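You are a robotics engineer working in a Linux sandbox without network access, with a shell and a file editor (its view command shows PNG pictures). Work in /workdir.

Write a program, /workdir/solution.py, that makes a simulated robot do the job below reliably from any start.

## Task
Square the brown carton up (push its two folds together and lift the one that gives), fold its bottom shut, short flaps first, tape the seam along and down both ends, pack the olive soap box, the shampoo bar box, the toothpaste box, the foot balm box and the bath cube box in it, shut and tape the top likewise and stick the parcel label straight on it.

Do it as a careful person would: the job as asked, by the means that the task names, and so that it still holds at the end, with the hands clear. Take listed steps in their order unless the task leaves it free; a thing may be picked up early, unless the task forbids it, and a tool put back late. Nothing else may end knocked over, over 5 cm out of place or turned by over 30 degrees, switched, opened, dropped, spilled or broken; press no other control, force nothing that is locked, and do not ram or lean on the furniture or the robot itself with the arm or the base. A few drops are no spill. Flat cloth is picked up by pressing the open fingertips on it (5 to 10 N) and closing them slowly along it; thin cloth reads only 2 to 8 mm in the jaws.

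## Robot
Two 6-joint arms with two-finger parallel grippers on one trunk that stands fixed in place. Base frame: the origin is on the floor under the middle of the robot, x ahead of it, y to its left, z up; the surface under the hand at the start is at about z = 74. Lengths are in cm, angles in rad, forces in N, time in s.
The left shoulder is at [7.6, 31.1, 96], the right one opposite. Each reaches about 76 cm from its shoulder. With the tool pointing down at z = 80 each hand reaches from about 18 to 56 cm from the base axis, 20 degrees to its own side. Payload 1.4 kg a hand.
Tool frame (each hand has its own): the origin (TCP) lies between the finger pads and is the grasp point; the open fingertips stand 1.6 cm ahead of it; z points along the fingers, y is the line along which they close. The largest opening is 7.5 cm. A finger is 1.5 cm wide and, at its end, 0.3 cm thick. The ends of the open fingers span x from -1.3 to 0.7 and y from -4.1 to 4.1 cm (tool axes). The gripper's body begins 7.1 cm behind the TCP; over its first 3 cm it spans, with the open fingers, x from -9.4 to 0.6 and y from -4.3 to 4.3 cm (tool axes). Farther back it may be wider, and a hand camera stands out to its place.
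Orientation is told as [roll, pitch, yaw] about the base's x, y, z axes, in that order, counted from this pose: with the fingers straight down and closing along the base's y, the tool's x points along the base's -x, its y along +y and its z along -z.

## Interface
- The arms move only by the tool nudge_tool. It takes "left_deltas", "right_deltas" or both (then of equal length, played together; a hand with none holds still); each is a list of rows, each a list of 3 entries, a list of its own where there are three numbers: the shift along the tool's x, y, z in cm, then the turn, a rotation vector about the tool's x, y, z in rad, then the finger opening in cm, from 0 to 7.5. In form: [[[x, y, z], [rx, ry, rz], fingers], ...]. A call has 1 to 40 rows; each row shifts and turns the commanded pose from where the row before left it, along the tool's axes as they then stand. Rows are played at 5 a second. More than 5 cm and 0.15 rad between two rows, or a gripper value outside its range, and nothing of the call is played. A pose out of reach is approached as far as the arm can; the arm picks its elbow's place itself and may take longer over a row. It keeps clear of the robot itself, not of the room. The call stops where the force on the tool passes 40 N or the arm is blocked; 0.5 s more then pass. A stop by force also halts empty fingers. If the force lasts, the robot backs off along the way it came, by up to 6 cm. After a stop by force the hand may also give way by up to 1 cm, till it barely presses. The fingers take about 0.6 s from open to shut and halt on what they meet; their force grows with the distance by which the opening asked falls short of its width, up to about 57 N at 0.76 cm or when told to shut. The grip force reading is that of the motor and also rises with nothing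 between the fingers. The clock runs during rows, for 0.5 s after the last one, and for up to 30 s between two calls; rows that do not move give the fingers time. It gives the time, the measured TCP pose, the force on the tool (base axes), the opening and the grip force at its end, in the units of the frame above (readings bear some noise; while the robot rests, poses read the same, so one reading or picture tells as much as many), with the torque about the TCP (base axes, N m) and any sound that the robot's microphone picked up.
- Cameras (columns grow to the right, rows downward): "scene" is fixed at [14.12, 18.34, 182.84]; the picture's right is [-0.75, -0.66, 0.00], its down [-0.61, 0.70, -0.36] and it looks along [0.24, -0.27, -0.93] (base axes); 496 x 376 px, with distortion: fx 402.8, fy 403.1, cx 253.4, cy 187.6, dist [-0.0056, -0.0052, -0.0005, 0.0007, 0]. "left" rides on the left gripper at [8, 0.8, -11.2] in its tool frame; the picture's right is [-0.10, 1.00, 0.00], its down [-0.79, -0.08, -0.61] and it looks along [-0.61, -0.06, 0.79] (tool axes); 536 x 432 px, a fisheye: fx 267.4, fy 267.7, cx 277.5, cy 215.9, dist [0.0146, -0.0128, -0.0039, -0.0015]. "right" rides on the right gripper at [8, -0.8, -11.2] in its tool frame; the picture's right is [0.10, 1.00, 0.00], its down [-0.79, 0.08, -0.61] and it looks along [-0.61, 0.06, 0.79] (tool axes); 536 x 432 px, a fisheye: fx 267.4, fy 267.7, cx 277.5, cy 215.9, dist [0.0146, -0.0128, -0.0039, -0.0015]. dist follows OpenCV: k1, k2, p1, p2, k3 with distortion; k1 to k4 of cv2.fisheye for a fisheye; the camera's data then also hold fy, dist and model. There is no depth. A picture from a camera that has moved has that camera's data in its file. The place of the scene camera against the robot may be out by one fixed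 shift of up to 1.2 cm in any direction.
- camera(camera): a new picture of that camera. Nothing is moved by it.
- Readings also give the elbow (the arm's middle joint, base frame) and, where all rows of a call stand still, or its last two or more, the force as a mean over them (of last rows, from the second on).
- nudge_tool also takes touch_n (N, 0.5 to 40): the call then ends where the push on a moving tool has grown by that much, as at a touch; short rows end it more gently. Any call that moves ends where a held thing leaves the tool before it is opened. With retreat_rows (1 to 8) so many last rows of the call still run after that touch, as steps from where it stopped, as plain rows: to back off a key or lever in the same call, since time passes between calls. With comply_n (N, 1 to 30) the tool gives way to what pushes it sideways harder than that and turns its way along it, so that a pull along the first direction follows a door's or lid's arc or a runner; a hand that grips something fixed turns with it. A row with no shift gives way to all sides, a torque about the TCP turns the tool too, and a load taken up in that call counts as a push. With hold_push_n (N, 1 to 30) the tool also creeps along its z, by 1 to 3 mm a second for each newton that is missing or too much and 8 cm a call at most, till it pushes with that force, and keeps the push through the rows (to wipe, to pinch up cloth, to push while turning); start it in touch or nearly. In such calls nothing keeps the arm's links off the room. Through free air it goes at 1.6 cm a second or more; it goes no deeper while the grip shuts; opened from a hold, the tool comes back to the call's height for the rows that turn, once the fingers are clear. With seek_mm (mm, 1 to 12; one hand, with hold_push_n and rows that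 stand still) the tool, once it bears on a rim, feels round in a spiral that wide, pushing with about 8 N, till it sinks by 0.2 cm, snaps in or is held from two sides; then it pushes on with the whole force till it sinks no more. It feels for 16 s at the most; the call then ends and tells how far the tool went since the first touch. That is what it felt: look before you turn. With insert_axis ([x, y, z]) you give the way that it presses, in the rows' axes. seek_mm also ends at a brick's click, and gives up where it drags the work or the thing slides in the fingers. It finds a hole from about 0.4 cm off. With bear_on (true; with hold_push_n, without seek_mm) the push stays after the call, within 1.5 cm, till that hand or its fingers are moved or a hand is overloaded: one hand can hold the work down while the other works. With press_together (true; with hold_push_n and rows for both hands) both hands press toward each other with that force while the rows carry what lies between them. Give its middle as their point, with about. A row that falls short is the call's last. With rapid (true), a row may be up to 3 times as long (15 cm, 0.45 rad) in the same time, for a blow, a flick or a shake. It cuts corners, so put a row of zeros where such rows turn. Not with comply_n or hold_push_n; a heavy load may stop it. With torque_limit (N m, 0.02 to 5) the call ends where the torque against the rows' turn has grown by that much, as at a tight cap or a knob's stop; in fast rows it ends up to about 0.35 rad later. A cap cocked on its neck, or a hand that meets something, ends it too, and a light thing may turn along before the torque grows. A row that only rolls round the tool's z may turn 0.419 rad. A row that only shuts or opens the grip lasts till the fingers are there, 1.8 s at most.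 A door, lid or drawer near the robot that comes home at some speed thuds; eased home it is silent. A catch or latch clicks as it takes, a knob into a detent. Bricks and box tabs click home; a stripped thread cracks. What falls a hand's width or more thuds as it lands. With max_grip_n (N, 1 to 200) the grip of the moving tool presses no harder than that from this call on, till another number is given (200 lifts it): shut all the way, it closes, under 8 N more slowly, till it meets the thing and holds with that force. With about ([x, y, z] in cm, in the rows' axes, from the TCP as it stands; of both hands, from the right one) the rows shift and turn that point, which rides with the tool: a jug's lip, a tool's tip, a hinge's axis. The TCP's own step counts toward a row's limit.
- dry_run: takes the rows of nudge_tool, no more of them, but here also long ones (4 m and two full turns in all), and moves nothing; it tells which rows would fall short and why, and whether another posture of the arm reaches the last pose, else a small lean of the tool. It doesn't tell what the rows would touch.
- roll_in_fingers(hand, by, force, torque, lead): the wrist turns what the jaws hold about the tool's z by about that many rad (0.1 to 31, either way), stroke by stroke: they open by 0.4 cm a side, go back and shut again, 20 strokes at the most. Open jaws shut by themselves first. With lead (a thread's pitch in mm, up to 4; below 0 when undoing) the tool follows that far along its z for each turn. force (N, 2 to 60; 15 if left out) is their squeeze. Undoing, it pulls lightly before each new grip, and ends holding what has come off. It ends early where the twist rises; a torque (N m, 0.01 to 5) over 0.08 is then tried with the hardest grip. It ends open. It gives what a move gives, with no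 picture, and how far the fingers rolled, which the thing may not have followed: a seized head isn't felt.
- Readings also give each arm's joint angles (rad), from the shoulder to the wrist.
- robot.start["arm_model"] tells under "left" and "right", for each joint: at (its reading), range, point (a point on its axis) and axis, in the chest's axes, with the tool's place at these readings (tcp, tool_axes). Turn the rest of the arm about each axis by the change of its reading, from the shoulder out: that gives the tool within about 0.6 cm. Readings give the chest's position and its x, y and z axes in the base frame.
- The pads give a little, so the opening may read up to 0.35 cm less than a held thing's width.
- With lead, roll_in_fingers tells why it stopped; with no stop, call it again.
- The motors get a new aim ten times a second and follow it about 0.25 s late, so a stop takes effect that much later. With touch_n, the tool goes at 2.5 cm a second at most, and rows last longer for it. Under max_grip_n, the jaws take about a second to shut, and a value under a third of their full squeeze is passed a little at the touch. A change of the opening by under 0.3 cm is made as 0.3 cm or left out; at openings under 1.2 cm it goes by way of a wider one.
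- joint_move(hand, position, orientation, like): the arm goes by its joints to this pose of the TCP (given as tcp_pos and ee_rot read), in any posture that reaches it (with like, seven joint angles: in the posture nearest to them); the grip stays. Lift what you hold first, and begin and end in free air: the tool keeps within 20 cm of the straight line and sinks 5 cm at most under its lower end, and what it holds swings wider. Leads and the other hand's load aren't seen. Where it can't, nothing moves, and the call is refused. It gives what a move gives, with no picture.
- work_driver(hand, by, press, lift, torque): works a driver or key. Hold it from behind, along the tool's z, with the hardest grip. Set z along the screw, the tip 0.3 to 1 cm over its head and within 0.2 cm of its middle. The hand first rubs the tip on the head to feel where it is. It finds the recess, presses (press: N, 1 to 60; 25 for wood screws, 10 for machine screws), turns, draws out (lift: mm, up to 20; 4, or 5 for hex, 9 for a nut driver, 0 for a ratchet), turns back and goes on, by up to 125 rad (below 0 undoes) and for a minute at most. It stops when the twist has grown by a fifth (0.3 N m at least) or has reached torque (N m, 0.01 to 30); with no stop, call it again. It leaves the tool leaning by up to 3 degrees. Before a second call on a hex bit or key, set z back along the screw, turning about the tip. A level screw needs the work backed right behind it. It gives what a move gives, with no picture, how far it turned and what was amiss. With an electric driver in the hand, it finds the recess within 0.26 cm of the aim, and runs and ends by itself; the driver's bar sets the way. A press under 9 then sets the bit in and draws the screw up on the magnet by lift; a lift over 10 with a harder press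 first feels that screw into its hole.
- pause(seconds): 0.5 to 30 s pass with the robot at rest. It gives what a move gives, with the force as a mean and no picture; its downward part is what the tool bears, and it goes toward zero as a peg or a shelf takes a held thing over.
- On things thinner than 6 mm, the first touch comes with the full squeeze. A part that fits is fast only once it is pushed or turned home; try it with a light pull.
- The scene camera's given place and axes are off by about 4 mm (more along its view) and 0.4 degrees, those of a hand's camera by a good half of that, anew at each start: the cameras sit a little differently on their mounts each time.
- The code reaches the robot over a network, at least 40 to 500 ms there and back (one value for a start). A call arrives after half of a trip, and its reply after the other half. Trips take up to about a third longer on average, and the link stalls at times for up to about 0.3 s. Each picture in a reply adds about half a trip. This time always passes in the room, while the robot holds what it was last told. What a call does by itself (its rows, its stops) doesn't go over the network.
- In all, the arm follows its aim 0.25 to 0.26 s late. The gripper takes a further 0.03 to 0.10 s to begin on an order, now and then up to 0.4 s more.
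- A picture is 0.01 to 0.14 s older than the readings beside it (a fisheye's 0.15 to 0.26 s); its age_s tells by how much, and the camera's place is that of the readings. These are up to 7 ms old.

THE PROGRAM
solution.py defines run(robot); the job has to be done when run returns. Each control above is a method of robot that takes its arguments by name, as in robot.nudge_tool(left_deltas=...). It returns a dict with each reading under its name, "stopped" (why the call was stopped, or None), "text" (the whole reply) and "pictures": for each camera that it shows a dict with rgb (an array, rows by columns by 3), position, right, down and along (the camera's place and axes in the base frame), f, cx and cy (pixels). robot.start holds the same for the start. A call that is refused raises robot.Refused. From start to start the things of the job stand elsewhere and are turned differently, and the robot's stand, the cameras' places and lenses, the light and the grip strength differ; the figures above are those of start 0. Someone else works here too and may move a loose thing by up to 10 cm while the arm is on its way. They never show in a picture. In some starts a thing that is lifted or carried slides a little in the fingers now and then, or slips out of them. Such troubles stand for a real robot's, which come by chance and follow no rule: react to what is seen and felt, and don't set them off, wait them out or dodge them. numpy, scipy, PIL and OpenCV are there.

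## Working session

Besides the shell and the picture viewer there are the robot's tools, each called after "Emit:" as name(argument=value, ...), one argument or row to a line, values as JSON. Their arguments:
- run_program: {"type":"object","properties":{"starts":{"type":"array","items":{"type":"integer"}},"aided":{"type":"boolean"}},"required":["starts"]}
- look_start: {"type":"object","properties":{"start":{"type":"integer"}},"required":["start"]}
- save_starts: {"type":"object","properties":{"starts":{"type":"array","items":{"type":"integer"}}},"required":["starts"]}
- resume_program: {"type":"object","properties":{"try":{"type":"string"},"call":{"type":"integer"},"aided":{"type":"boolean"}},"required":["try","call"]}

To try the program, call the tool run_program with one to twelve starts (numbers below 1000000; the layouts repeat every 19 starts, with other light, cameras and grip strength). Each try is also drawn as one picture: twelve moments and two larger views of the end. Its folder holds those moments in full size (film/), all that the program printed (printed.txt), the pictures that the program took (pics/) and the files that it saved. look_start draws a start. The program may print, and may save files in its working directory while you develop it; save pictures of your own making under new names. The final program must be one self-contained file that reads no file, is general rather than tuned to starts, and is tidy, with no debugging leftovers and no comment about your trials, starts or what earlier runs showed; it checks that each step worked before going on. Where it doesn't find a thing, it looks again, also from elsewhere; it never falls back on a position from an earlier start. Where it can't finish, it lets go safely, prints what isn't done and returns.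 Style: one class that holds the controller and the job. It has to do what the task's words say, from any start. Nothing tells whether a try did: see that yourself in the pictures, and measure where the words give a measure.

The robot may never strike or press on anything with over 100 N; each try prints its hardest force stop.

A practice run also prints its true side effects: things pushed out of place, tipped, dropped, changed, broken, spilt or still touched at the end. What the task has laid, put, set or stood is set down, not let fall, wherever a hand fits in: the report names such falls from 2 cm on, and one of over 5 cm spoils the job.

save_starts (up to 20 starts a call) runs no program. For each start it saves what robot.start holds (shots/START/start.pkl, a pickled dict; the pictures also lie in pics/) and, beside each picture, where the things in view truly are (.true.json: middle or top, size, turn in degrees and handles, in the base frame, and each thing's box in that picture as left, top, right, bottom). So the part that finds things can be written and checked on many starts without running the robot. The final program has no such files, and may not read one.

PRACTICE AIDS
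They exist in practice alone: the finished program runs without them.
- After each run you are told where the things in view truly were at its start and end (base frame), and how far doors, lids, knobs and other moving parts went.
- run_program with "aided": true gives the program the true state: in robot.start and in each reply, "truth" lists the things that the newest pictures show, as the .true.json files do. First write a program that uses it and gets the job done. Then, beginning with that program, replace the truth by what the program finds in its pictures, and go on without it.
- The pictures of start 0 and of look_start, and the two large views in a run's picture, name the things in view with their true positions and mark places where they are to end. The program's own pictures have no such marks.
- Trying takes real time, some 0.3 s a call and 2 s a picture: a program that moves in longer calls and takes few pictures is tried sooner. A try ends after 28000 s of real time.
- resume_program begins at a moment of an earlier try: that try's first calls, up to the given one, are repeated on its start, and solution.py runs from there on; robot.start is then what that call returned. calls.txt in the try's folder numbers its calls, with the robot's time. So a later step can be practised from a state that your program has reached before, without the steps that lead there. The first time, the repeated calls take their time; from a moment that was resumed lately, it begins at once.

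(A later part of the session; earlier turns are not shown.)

```bash
cd /workdir; ls; ls src w; wc -l src/*
```

```text
build.py
pics
runs
shots
solution.py
src
start0
w
src:
a_head.py
c_motion.py
dev.py
e_job.py
f_flaps.py

w:
all0.png
all1.png
base.py
board.png
cam.py
dev.py
dry.py
e1.py
e10.py
e11.py
e12.py
e13.py
e14.py
e15.py
e16.py
e17.py
e18.py
e19.py
e2.py
e20.py
e21.py
e22.py
e23.py
e24.py
e25.py
e26.py
e27.py
e28.py
e29.py
e3.py
e30.py
e31.py
e32.py
e33.py
e4.py
e5.py
e6.py
e7.py
e8.py
e9.py
gun.py
kin.py
look.py
m.png
m2.png
mont.py
off.py
r0.png
s0.png
s1.py
s2.py
s3.py
s4.py
s5.py
s6.py
s7.py
s8.py
src_old
t1.py
t2.py
t3.py
t4.py
t5.py
  229 src/a_head.py
  320 src/c_motion.py
  133 src/dev.py
  167 src/e_job.py
  169 src/f_flaps.py
 1018 total
```

```bash
cd /workdir; cat src/a_head.py
```

```text
"""Makes up a flat carton, tapes its bottom, packs five boxes, tapes its top and labels it."""
import itertools
import re
from collections import namedtuple

import cv2
import numpy as np
from scipy import ndimage
from scipy.optimize import least_squares, minimize
from scipy.spatial.transform import Rotation

# ---- the robot (cm, N, rad; angles whose names end in _deg or that go to `turned` are degrees) ----
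UP = np.array([0.0, 0.0, 1.0])
AHEAD = np.array([1.0, 0.0, 0.0])
SIDE = {"left": 1.0, "right": -1.0}
OTHER = {"left": "right", "right": "left"}
TOOL_DOWN = np.diag([-1.0, 1.0, -1.0])
LIMITS = np.array([[-2.58, 3.01], [-1.53, 2.05], [0.04, 3.05], [-1.53, 1.53], [0.04, 3.10], [-2.05, 2.05]])
STIFFNESS = np.array([80.0, 80.0, 80.0, 10.0, 10.0, 10.0]) * 100  # N cm / rad
PARKED = np.array([-1.25, -0.1, 1.5, 1.35, 1.57, 0.0])
TIP = np.array([-0.25, 0.0, 1.6])  # between the fingertips, tool axes
TABLE = 74.0

# A tool pose with the finger opening, and the force that the tool is to put on things at its point `at`.
Aim = namedtuple("Aim", "p R gap push at", defaults=(None,) * 5)
Block = namedtuple("Block", "centre R half")
Load = namedtuple("Load", "balls centre weight")
# The carton: the middle of its walls; axes along its length, its width and up to the flaps that are next to be shut;
# the angle between its walls; whether the other end is shut; how far the next flaps are bent in, side by side.
Tube = namedtuple("Tube", "centre R shear shut flaps")

# ---- the things ----
LONG, WIDE, FLAP, CARD = 11.5, 8.0, 8.0, 0.35  # the carton's half length and half width inside, a flap, the card
HINGE = (4.7, 5.1)  # the creases of the short and the long flaps, from the middle of the walls
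CARTON = ("carton", "walls", "short flaps", "long flaps")
GUN_GRIP = np.array([-5.6, -1.66, -0.3])  # in the gun's axes: x to its nose, y to its roll, z off its side plate
GUN_ROLLER = np.array([14.15, -4.8, 0.0])
GUN_HALF = np.array([15.35, 6.25, 2.9])


class Trouble(Exception):
    """A step that could not be done."""


def unit(v):
    v = np.asarray(v, float)
    return v / np.linalg.norm(v, axis=-1, keepdims=True)


def turned(axis, degrees):
    return cv2.Rodrigues(unit(axis) * np.radians(degrees))[0]


def rotvec(R):
    return Rotation.from_matrix(R).as_rotvec()


def heading(degrees):
    return np.array([np.cos(np.radians(degrees)), np.sin(np.radians(degrees)), 0.0])


def bearing(v):
    return float(np.degrees(np.arctan2(v[1], v[0])))


def wrapped(degrees, period=360.0):
    return (degrees + period / 2) % period - period / 2


def frame(z, x):
    """Axes with this z, and x as near the given one as can be."""
    z = unit(z)
    x = unit(np.asarray(x, float) - np.dot(x, z) * z)
    return np.column_stack([x, np.cross(z, x), z])


def leaning(toward, degrees, x):
    """Axes of a tool that points down, but by so many degrees toward a level direction."""
    return frame(unit(toward) * np.sin(np.radians(degrees)) - UP * np.cos(np.radians(degrees)), x)


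def tilted(spin, forward, sideways, ahead=AHEAD):
    """Axes of a tool with its x spun from a level direction, that points so far along it and to the left of it."""
    down = frame(-UP, turned(UP, spin) @ ahead)
    return turned(ahead, sideways) @ turned(np.cross(ahead, UP), forward) @ down


def blended(a, b, t):
    return a @ cv2.Rodrigues(rotvec(a.T @ b) * t)[0]


def graded(values, best=0.0, per=np.inf):
    """Values to choose from, each with a cost that grows away from the best."""
    return [(abs(value - best) / per, value) for value in values]


def choices(*lists):
    return sorted(((sum(cost for cost, _ in pick), tuple(value for _, value in pick))
                   for pick in itertools.product(*lists)), key=lambda choice: choice[0])


def fingertip(point, R, gap=None, push=None, at=TIP):
    """The aim that puts the tool's point `at` on `point`."""
    return Aim(np.asarray(point, float) - R @ at, R, gap, push, at)


def dot(a, b):
    return np.sum(a * b, axis=-1)


def inverse_kinematics(hand, p, R):
    """Joint angles for tool poses, and how far they are from any limit (below zero: out of reach)."""
    s = SIDE[hand]
    x, z = R[..., 0], R[..., 2]
    w = p - 4.4 * x - 16.62 * z - np.array([6.0, 30.0 * s, 96.0])
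    swing = np.arctan2(w[..., 1], w[..., 0])
    out = np.stack([np.cos(swing), np.sin(swing), 0 * swing], -1)
    pitch = (np.arctan2(dot(z, out), z[..., 2]) + np.pi / 2) % (2 * np.pi) - np.pi / 2
    r = dot(w, out) - 2.0 - 7.4 * np.sin(pitch)
    h = w[..., 2] - 7.4 * np.cos(pitch)
    upper, fore, crank = 26.4, np.hypot(6.0, 24.5), np.arctan2(6.0, 24.5)
    span = np.hypot(r, h)
    bend = np.arccos(np.clip((span ** 2 - upper ** 2 - fore ** 2) / (2 * upper * fore), -1, 1))
    shoulder = np.arctan2(r, h) - np.arctan2(fore * np.sin(bend), upper + fore * np.cos(bend))
    across = np.cos(pitch)[..., None] * out - np.sin(pitch)[..., None] * UP
    q = np.stack([-s * swing, shoulder, bend + crank, pitch - shoulder - bend - crank,
                  np.arccos(np.clip(-s * dot(z, np.cross(UP, out)), -1, 1)),
                  -s * np.arctan2(dot(np.cross(across, x), z), dot(across, x))], -1)
    margin = np.minimum(q - LIMITS[:, 0], LIMITS[:, 1] - q).min(-1)
    return q, np.minimum(margin, np.minimum((upper + fore - span) / 10, np.sin(q[..., 4]) - 0.12))


def chain(hand, q):
    """Points and axes of the six joints, and the tool's pose, for joint angles."""
    s = SIDE[hand]
    q = np.asarray(q, float)[..., None]
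    swing = -s * q[..., 0, :]
    out = np.concatenate([np.cos(swing), np.sin(swing), 0 * swing], -1)
    side = np.cross(UP, out)

    def along(angle):
        return np.sin(angle) * out + np.cos(angle) * UP

    fore = q[..., 1, :] + q[..., 2, :]
    pitch = fore + q[..., 3, :]
    base = np.array([6.0, 30.0 * s, 96.0]) + 0 * out
    shoulder = base + 2 * out
    elbow = shoulder + 26.4 * along(q[..., 1, :])
    knuckle = elbow + 24.5 * along(fore) - 6 * along(fore + np.pi / 2)
    wrist = knuckle + 7.4 * along(pitch)
    across = along(pitch + np.pi / 2)
    z = -s * np.cos(q[..., 4, :]) * side + np.sin(q[..., 4, :]) * along(pitch)
    x = np.cos(q[..., 5, :]) * across - s * np.sin(q[..., 5, :]) * np.cross(z, across)
    points = np.stack([base, shoulder, elbow, knuckle, wrist, wrist], -2)
    axes = np.stack([-s * UP + 0 * out, side, side, side, -s * across, -s * z], -2)
    return points, axes, wrist + 4.4 * x + 16.62 * z, np.stack([x, np.cross(z, x), z], -1)


def joint_torques(hand, q, point, force):
    points, axes = chain(hand, q)[:2]
    return np.cross(axes, point - points) @ force


def hand_balls(gap):
    """The gripper with its camera as balls (x, y, z, radius) in tool axes."""
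    balls = [(-4.4, 0, z, 3.0) for z in (-11.5, -14.5, -17.5)]
    balls += [(x, y, -8.0, 1.6) for x in (-7.9, -5.6, -3.2, -0.9) for y in (-3.3, -1.1, 1.1, 3.3)]
    balls += [(9.0, 0, -11.7, 2.0), (6.0, 0, -13.0, 1.0), (3.5, 0, -14.2, 1.0), (1.0, 0, -15.4, 1.0)]
    for z, back, thick in ((1.3, -1.1, 0.4), (0.2, -1.9, 0.7), (-1.0, -3.0, 1.0), (-2.4, -4.3, 1.5),
                           (-4.0, -5.9, 2.3), (-5.6, -8.6, 3.0)):
        r = thick / 2
        for x in np.linspace(back + r, 0.6 - r, 2 if z > 0 else 3):
            balls += [(x, side * (gap / 2 + r), z, r) for side in (-1, 1)]
    return np.array(balls)


def arm_balls(hand, q, tool):
    """Centres and radii of balls that cover an arm and what is given in its tool axes."""
    points, axes, p, R = chain(hand, q)
    shoulder, elbow, knuckle, wrist = (points[..., k, :] for k in (1, 2, 3, 4))
    outward = SIDE[hand] * axes[..., 4, :]
    crank = np.cross(unit(knuckle - elbow), axes[..., 2, :])
    links = [(shoulder + (elbow - shoulder) * t, 4.5) for t in (0.4, 0.6, 0.8, 1.0)]
    links += [(elbow + (knuckle - elbow) * t + crank * 5 * (1 - t), 4.0) for t in (0.15, 0.35, 0.55, 0.7, 0.85, 1.0)]
    links += [(wrist, 3.7), (wrist + 4.0 * outward, 3.9), (wrist + 7.0 * outward, 3.9)]
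    centres = np.concatenate([np.stack([c for c, _ in links], -2),
                              p[..., None, :] + tool[:, :3] @ np.swapaxes(R, -1, -2)], -2)
    return centres, np.concatenate([[r for _, r in links], tool[:, 3]])


def block_distance(block, points):
    beyond = np.abs((points - block.centre) @ block.R) - block.half
    return np.linalg.norm(np.maximum(beyond, 0), axis=-1) + np.minimum(beyond.max(-1), 0)

def side_of(tube, k):
    """The middle of a wall's upper crease, and the way out of the wall. Sides 0 and 2 are the carton's ends."""
    slant = heading(tube.shear)
    sign = 1 if k < 2 else -1
    out = sign * (np.array([0.0, 1.0, 0.0]) if k % 2 else np.cross(slant, UP))
    middle = sign * (WIDE * slant if k % 2 else LONG * AHEAD) + out * CARD / 2
    return tube.centre + tube.R @ (middle + HINGE[k % 2] * UP), tube.R @ out


def flap_of(tube, k, bent=None, end=1):
    """A flap at the upper end (1) or the lower one (-1)."""
    crease, out = side_of(tube, k)
    axis = end * tube.R[:, 2]
    R = turned(np.cross(out, axis), tube.flaps[k] if bent is None else bent) @ frame(axis, out)
    crease = crease + (1 - end) * HINGE[k % 2] * axis
    return Block(crease + R[:, 2] * FLAP / 2, R, np.array([CARD / 2, (WIDE - CARD, LONG)[k % 2], FLAP / 2]))


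def panels(tube):
    """The four walls, the four lower flaps and the four upper ones."""
    walls = [Block(crease - HINGE[k % 2] * tube.R[:, 2], frame(tube.R[:, 2], out),
                   np.array([CARD / 2, (WIDE, LONG)[k % 2], HINGE[k % 2]]))
             for k, (crease, out) in enumerate(side_of(tube, k) for k in range(4))]
    return walls + [flap_of(tube, k, 90 * tube.shut, -1) for k in range(4)] + [flap_of(tube, k) for k in range(4)]


def corners(blocks):
    signs = np.array(list(itertools.product((-1, 1), repeat=3)))
    return np.vstack([block.centre + (signs * block.half) @ block.R.T for block in blocks])


def on_table(tube, lift=0.0):
    return tube._replace(centre=tube.centre + (TABLE + lift - corners(panels(tube))[:, 2].min()) * UP)
```

```bash
cd /workdir; cat src/c_motion.py
```

```text
class CartonPacker:
    """The controller of the two arms, and the job."""

    def __init__(self, robot):
        self.robot = robot
        self.last = robot.start
        self.random = np.random.default_rng(1)
        self.held = {hand: None for hand in SIDE}
        self.aim, self.sent = {}, {}
        for hand in SIDE:
            self.take_up(hand, float(self.last[hand + "_finger_gap"]))
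        self.blocks = {"robot": [Block(np.array([0.0, 0.0, 80.0]), np.eye(3), np.array([15.0, 40.0, 10.0])),
                                 Block(np.array([-7.0, 0.0, 140.0]), np.eye(3), np.array([5.0, 5.0, 50.0]))]}
        self.start_job()

    # ---------------------------------------------------------------- moving the arms

    def pose(self, hand):
        """The tool's pose as it is read."""
        R = Rotation.from_euler("xyz", self.last[hand + "_ee_rot"]).as_matrix() @ TOOL_DOWN
        return np.array(self.last[hand + "_tcp_pos"], float), R

    def point(self, hand, at=TIP):
        p, R = self.pose(hand)
        return p + R @ at

    def opening(self, hand):
        return float(self.last[hand + "_finger_gap"])

    def take_up(self, hand, gap):
        """Go on from where the hand stands."""
        self.aim[hand] = Aim(*self.pose(hand), gap, np.zeros(3), TIP)
        self.sent[hand] = self.command(hand, self.aim[hand])

    def command(self, hand, aim):
        """The pose to ask for, so that the soft joints give the aim under its push and the held weight."""
        load = self.held[hand]
        if not load and (aim.push is None or not np.any(aim.push)):
            return aim.p, aim.R
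        q = inverse_kinematics(hand, aim.p, aim.R)[0]
        torque = np.zeros(6)
        if aim.push is not None:
            torque += joint_torques(hand, q, aim.p + aim.R @ (TIP if aim.at is None else aim.at), aim.push)
        if load:
            torque += joint_torques(hand, q, aim.p + aim.R @ load.centre, load.weight * UP)
        return chain(hand, q + torque / STIFFNESS)[2:]

    def felt(self, hand, at=TIP):
        """The force that the tool puts on things at its point `at`, from how far the joints have given."""
        p, R = self.pose(hand)
        q = inverse_kinematics(hand, p, R)[0]
        torque = (inverse_kinematics(hand, *self.sent[hand])[0] - q) * STIFFNESS
        load = self.held[hand]
        if load:
            torque -= joint_torques(hand, q, p + R @ load.centre, load.weight * UP)
        trust = 1 / np.array([50.0, 50.0, 50.0, 8.0, 8.0, 8.0])
        levers = joint_torques(hand, q, p + R @ at, np.eye(3))
        return np.linalg.lstsq(levers * trust[:, None], torque * trust, rcond=None)[0]

    def completed(self, hand, path):
        """The path from the present aim on, with what each aim leaves open filled in."""
        full = [self.aim[hand]]
        for aim in [path] if isinstance(path, Aim) else path:
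            before = full[-1]
            full.append(Aim(before.p if aim.p is None else np.asarray(aim.p, float),
                            before.R if aim.R is None else aim.R,
                            before.gap if aim.gap is None else aim.gap,
                            np.zeros(3) if aim.push is None else np.asarray(aim.push, float),
                            before.at if aim.at is None else aim.at))
        return full

    @staticmethod
    def between(a, b, t):
        R = blended(a.R, b.R, t)
        point = (1 - t) * (a.p + a.R @ b.at) + t * (b.p + b.R @ b.at)
        return Aim(point - R @ b.at, R, b.gap, (1 - t) * a.push + t * b.push, b.at)

    def move(self, left=None, right=None, step=3.0, turn=0.11, rest=0, **options):
        """Takes one hand or both through their aims, leg by leg together."""
        paths = {hand: self.completed(hand, path) for hand, path in (("left", left), ("right", right))
                 if path is not None}
        legs = max(len(path) for path in paths.values()) - 1
        counts = np.ones(legs, int)
        for hand, path in paths.items():
            path += [path[-1]] * (legs + 1 - len(path))
            poses = [self.sent[hand]] + [self.command(hand, aim) for aim in path[1:]]
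            for k, (a, b) in enumerate(zip(poses, poses[1:])):
                size = max(np.linalg.norm(b[0] - a[0]) / step, np.linalg.norm(rotvec(a[1].T @ b[1])) / turn)
                counts[k] = max(counts[k], int(np.ceil(size - 1e-6)))
        rows = {}
        for hand, path in paths.items():
            aims = [self.between(a, b, (k + 1) / n) for a, b, n in zip(path, path[1:], counts) for k in range(n)]
            rows[hand] = [(aim, self.command(hand, aim)) for aim in aims + [aims[-1]] * rest]
            p, R = (np.array([pose[k] for _, pose in rows[hand]]) for k in (0, 1))
            if inverse_kinematics(hand, p, R)[1].min() < -0.005:
                raise Trouble(f"the {hand} arm does not reach far enough")
        for first in range(0, int(counts.sum()) + rest, 40):
            if self.play({hand: r[first:first + 40] for hand, r in rows.items()}, options):
                return False
        return True

    def play(self, rows, options):
        """One call of the robot. Tells whether it ended early."""
        deltas = {}
        for hand, steps in rows.items():
            p, R = self.sent[hand]
            deltas[hand + "_deltas"] = []
            for aim, (next_p, next_R) in steps:
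                shift, twist = R.T @ (next_p - p), rotvec(R.T @ next_R)
                shift *= min(1.0, 4.95 / max(np.linalg.norm(shift), 1e-9))
                twist *= min(1.0, 0.149 / max(np.linalg.norm(twist), 1e-9))
                deltas[hand + "_deltas"].append([shift.tolist(), twist.tolist(), float(aim.gap)])
                p, R = p + R @ shift, R @ Rotation.from_rotvec(twist).as_matrix()
            self.aim[hand], self.sent[hand] = steps[-1][0], (p, R)
        self.last = self.robot.nudge_tool(**deltas, **options)
        short = "out of reach" in self.last["text"]
        if short or self.last["stopped"]:
            for hand in rows:
                self.take_up(hand, self.aim[hand].gap)
        if short:
            raise Trouble("a move fell short: " + re.search(r".*out of reach.*", self.last["text"]).group())
        return bool(self.last["stopped"])

    def wait(self, seconds):
        self.last = self.robot.pause(seconds=seconds)

    def fingers(self, hand, gap, rest=3, **options):
        self.move(**{hand: self.aim[hand]._replace(gap=gap)}, rest=rest, **options)

    def shifted(self, hand, by, gap=None):
        """The present aim, shifted and without its push."""
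        return Aim(self.aim[hand].p + by, self.aim[hand].R, gap)

    # ---------------------------------------------------------------- keeping clear of things

    def tool_balls(self, hand, gap=None):
        load = self.held[hand]
        if load:
            return np.vstack([hand_balls(self.opening(hand)), load.balls])
        return hand_balls(self.aim[hand].gap if gap is None else gap)

    def joints(self, hand):
        return inverse_kinematics(hand, self.aim[hand].p, self.aim[hand].R)[0]

    @staticmethod
    def joints_at(hand, aims):
        return inverse_kinematics(hand, np.array([aim.p for aim in aims]), np.array([aim.R for aim in aims]))[0]

    def arms_apart(self, hand, q, other_q, gap=None, other_gap=None):
        mine, my_radii = arm_balls(hand, q, self.tool_balls(hand, gap))
        its, its_radii = arm_balls(OTHER[hand], other_q, self.tool_balls(OTHER[hand], other_gap))
        squares = (dot(mine, mine)[..., :, None] + dot(its, its)[..., None, :]
                   - 2 * mine @ np.swapaxes(its, -1, -2))
        return (np.sqrt(np.maximum(squares, 0)) - my_radii[:, None] - its_radii).min((-1, -2)) - 1.5

    def clearance(self, hand, q, gap=None, ignore=()):
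        """The least distance of the arm at these joint angles from the table, the things and the robot."""
        centres, radii = arm_balls(hand, q, self.tool_balls(hand, gap))
        distance = np.full(centres.shape[:-1], 99.0) if "table" in ignore else centres[..., 2] - TABLE
        for name, blocks in self.blocks.items():
            if name not in ignore:
                for block in blocks:
                    distance = np.minimum(distance, block_distance(block, centres))
        least = (distance - radii).min(-1)
        own = np.linalg.norm(centres[..., 13:, None, :] - centres[..., None, :8, :], axis=-1)
        least = np.minimum(least, (own - radii[13:, None] - radii[:8]).min((-1, -2)) + 1.0)
        if "arm" not in ignore:
            least = np.minimum(least, self.arms_apart(hand, q, self.joints(OTHER[hand]), gap))
        return least

    def rate(self, hand, aims, ignore=(), gap=None):
        """How well the arm reaches all these aims (rad), and how clear it keeps there (cm)."""
        p, R = np.array([aim.p for aim in aims]), np.array([aim.R for aim in aims])
        q, reach = inverse_kinematics(hand, p, R)
        reach = reach.min()
        if len(q) > 1 and np.abs(np.diff(q[:, 3:], axis=0)).max() > 2.0:
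            reach = -1.0
        if reach < 0.02:
            return reach, -99.0
        if any(aim.push is not None for aim in aims):
            poses = [self.command(hand, aim) for aim in aims]
            reach = min(reach, inverse_kinematics(hand, *(np.array(x) for x in zip(*poses)))[1].min())
        return reach, self.clearance(hand, q, aims[0].gap if gap is None else gap, ignore).min()

    def ranked(self, hand, plan, options, ignore=(), need=0.3, enough=2.5, count=1):
        """The options whose aims, as `plan` gives them, cost least, are well reached and keep clear."""
        found = []
        for cost, option in options:
            if len(found) == count and -cost <= found[-1][0]:
                break
            aims = plan(hand, *option)
            reach, clear = self.rate(hand, aims, ignore)
            if reach > 0.03 and clear >= need:
                found.append((-cost - 4 * max(0.25 - reach, 0) - 0.5 * max(enough - clear, 0), option, aims))
                found = sorted(found, key=lambda f: -f[0])[:count]
        return found

    def choose(self, hands, plan, options, what, **rules):
        """The best hand and option."""
        found = [(score, hand, option) for hand in hands
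                 for score, option, _ in self.ranked(hand, plan, options, **rules)]
        if not found:
            raise Trouble(f"there is no way to {what}")
        print("   choose", what, [(round(f[0], 2), *f[1:]) for f in found])  #dbg
        return max(found, key=lambda f: f[0])[1:]

    def choose_pair(self, plan, options, what, ignore=(), count=12, **rules):
        """An option for each hand, such that the arms keep apart while they go through them together."""
        found = {hand: [(score, option, self.joints_at(hand, aims), aims[0].gap) for score, option, aims in
                        self.ranked(hand, plan, options, (*ignore, "arm"), count=count, **rules)] for hand in SIDE}
        best, best_score = None, -np.inf
        for left, right in itertools.product(found["left"], found["right"]):
            if left[0] + right[0] > best_score:
                apart = self.arms_apart("left", left[2], right[2], left[3], right[3]).min()
                score = left[0] + right[0] - 0.5 * max(2.0 - apart, 0)
                if apart > 0 and score > best_score:
                    best, best_score = {"left": left[1], "right": right[1]}, score
        if not best:
            raise Trouble(f"there is no way to {what}")
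        print("   pair", what, round(best_score, 2), best, [F(self.rate(h, plan(h, *best[h]), (*ignore, "arm")), 2) for h in SIDE])  #dbg
        return best

    def route(self, hand, goal, gap, ignore):
        """Joint angles of a free way from where the arm is to the goal."""
        start = self.joints(hand)
        at_ends = self.clearance(hand, np.array([start, goal]), gap, ignore)

        def line(a, b):
            return np.linspace(a, b, int(np.abs(b - a).max() / 0.04) + 2)

        def free(a, b):
            q = line(a, b)
            off = np.abs(q[:, None] - np.array([start, goal])).max(-1)
            need = np.minimum(3.0, (at_ends - 0.3 + 4 * off).min(-1))
            return bool(np.all(self.clearance(hand, q, gap, ignore) >= need))

        if free(start, goal):
            return line(start, goal)
        low = np.maximum(LIMITS[:, 0] + 0.05, [-1.6, -0.9, 0.3, -9, 0.3, -9])
        high = np.minimum(LIMITS[:, 1] - 0.05, [1.3, 1.2, 2.4, 9, 2.8, 9])
        trees = [[(start, None)], [(goal, None)]]
        for k in range(1500):
            tree, facing = trees[k % 2], trees[1 - k % 2]
            target = self.random.uniform(low, high)
            if k % 4 < 2:
                near = tree[self.random.integers(len(tree))][0]
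                target = np.clip(near + self.random.normal([0, -0.25, -0.1, 0.1, 0, 0], 0.25), low, high)
            parent = min(tree, key=lambda node: np.linalg.norm(node[0] - target))
            q = parent[0] + (target - parent[0]) * min(1.0, 0.7 / np.linalg.norm(target - parent[0]))
            if not free(parent[0], q):
                continue
            tree.append((q, parent))
            across = min(facing, key=lambda node: np.linalg.norm(node[0] - q))
            if free(q, across[0]):
                halves = []
                for node in (tree[-1], across)[::1 if k % 2 == 0 else -1]:
                    halves.append([])
                    while node:
                        halves[-1].append(node[0])
                        node = node[1]
                way = np.vstack([line(a, b)[:-1] for a, b in itertools.pairwise(halves[0][::-1] + halves[1])] + [goal])
                for _ in range(30):
                    a, b = sorted(self.random.integers(len(way), size=2))
                    if b > a + 2 and free(way[a], way[b]):
                        way = np.vstack([way[:a], line(way[a], way[b]), way[b + 1:]])
                return way
        raise Trouble(f"the {hand} arm finds no free way")

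    def paced(self, hand, way, count=None):
        """So many joint angles along a way that the tool goes evenly, a row each."""
        p, R = chain(hand, way)[2:]
        turns = np.linalg.norm(rotvec(np.swapaxes(R[:-1], 1, 2) @ R[1:]), axis=1)
        sizes = np.maximum.reduce([np.linalg.norm(np.diff(p, axis=0), axis=1) / 3.8, turns / 0.125,
                                   np.abs(np.diff(way, axis=0)).max(1) / 0.2])
        gone = np.concatenate([[0], np.cumsum(sizes + 1e-6)])
        marks = np.linspace(0, gone[-1], (count or int(gone[-1]) + 1) + 1)[1:]
        return np.column_stack([np.interp(marks, gone, angles) for angles in way.T])

    def travel(self, left=None, right=None, ignore=(), rest=0):
        """Takes one hand or both through free air to their aims."""
        aims = {hand: self.completed(hand, aim)[-1] for hand, aim in (("left", left), ("right", right))
                if aim is not None}
        goals = {}
        for hand, aim in aims.items():
            goals[hand], reach = inverse_kinematics(hand, aim.p, aim.R)
            if reach < 0:
                raise Trouble(f"the {hand} arm does not reach far enough")
        gaps = {hand: max(aim.gap, self.aim[hand].gap) for hand, aim in aims.items()}
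        both = len(aims) == 2
        ways = {hand: self.route(hand, goals[hand], gaps[hand], tuple(ignore) + ("arm",) * both) for hand in aims}
        count = max(len(self.paced(hand, way)) for hand, way in ways.items())
        ways = {hand: self.paced(hand, way, count) for hand, way in ways.items()}
        if both:
            apart = self.arms_apart("left", ways["left"], ways["right"])
            if apart.min() < min(3.0, apart[0] - 0.3, apart[-1] - 0.3):
                order = sorted(aims, key=lambda h: -self.arms_apart(h, goals[h], self.joints(OTHER[h])))
                for hand in order:
                    self.travel(**{hand: aims[hand]}, ignore=ignore, rest=rest)
                return
        paths = {hand: [Aim(p, R, aims[hand].gap, None, np.zeros(3)) for p, R in zip(*chain(hand, way)[2:])]
                 for hand, way in ways.items()}
        if not self.move(**paths, step=4.9, turn=0.148, rest=rest):
            raise Trouble("an arm met something on its way")

    def park(self, *hands):
        self.travel(**{hand: Aim(*chain(hand, PARKED)[2:]) for hand in hands or SIDE})

    def look_from(self, hands, target, distances, azimuths, elevations, gap=None):
        """Brings a hand's camera to where it looks at a point, from so far, that side and so high."""
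        def plan(hand, far, azimuth, elevation, roll):
            toward = -heading(azimuth) * np.cos(np.radians(elevation)) - UP * np.sin(np.radians(elevation))
            R = frame(toward, heading(azimuth + 90)) @ turned(UP, roll) @ turned([0, 1, 0], 17)
            return [fingertip(target - far * toward, R, gap, None, np.array([8.0, 0.8 * SIDE[hand], -11.2]))]

        options = choices(*([(0.2 * k, value) for k, value in enumerate(values)]
                            for values in (distances, azimuths, elevations)), graded(range(0, 360, 45)))
        hand, option = self.choose(hands, plan, options, "look at a thing", need=1.5, enough=3.5)
        self.travel(**{hand: plan(hand, *option)[0]}, rest=2)
        return hand
```

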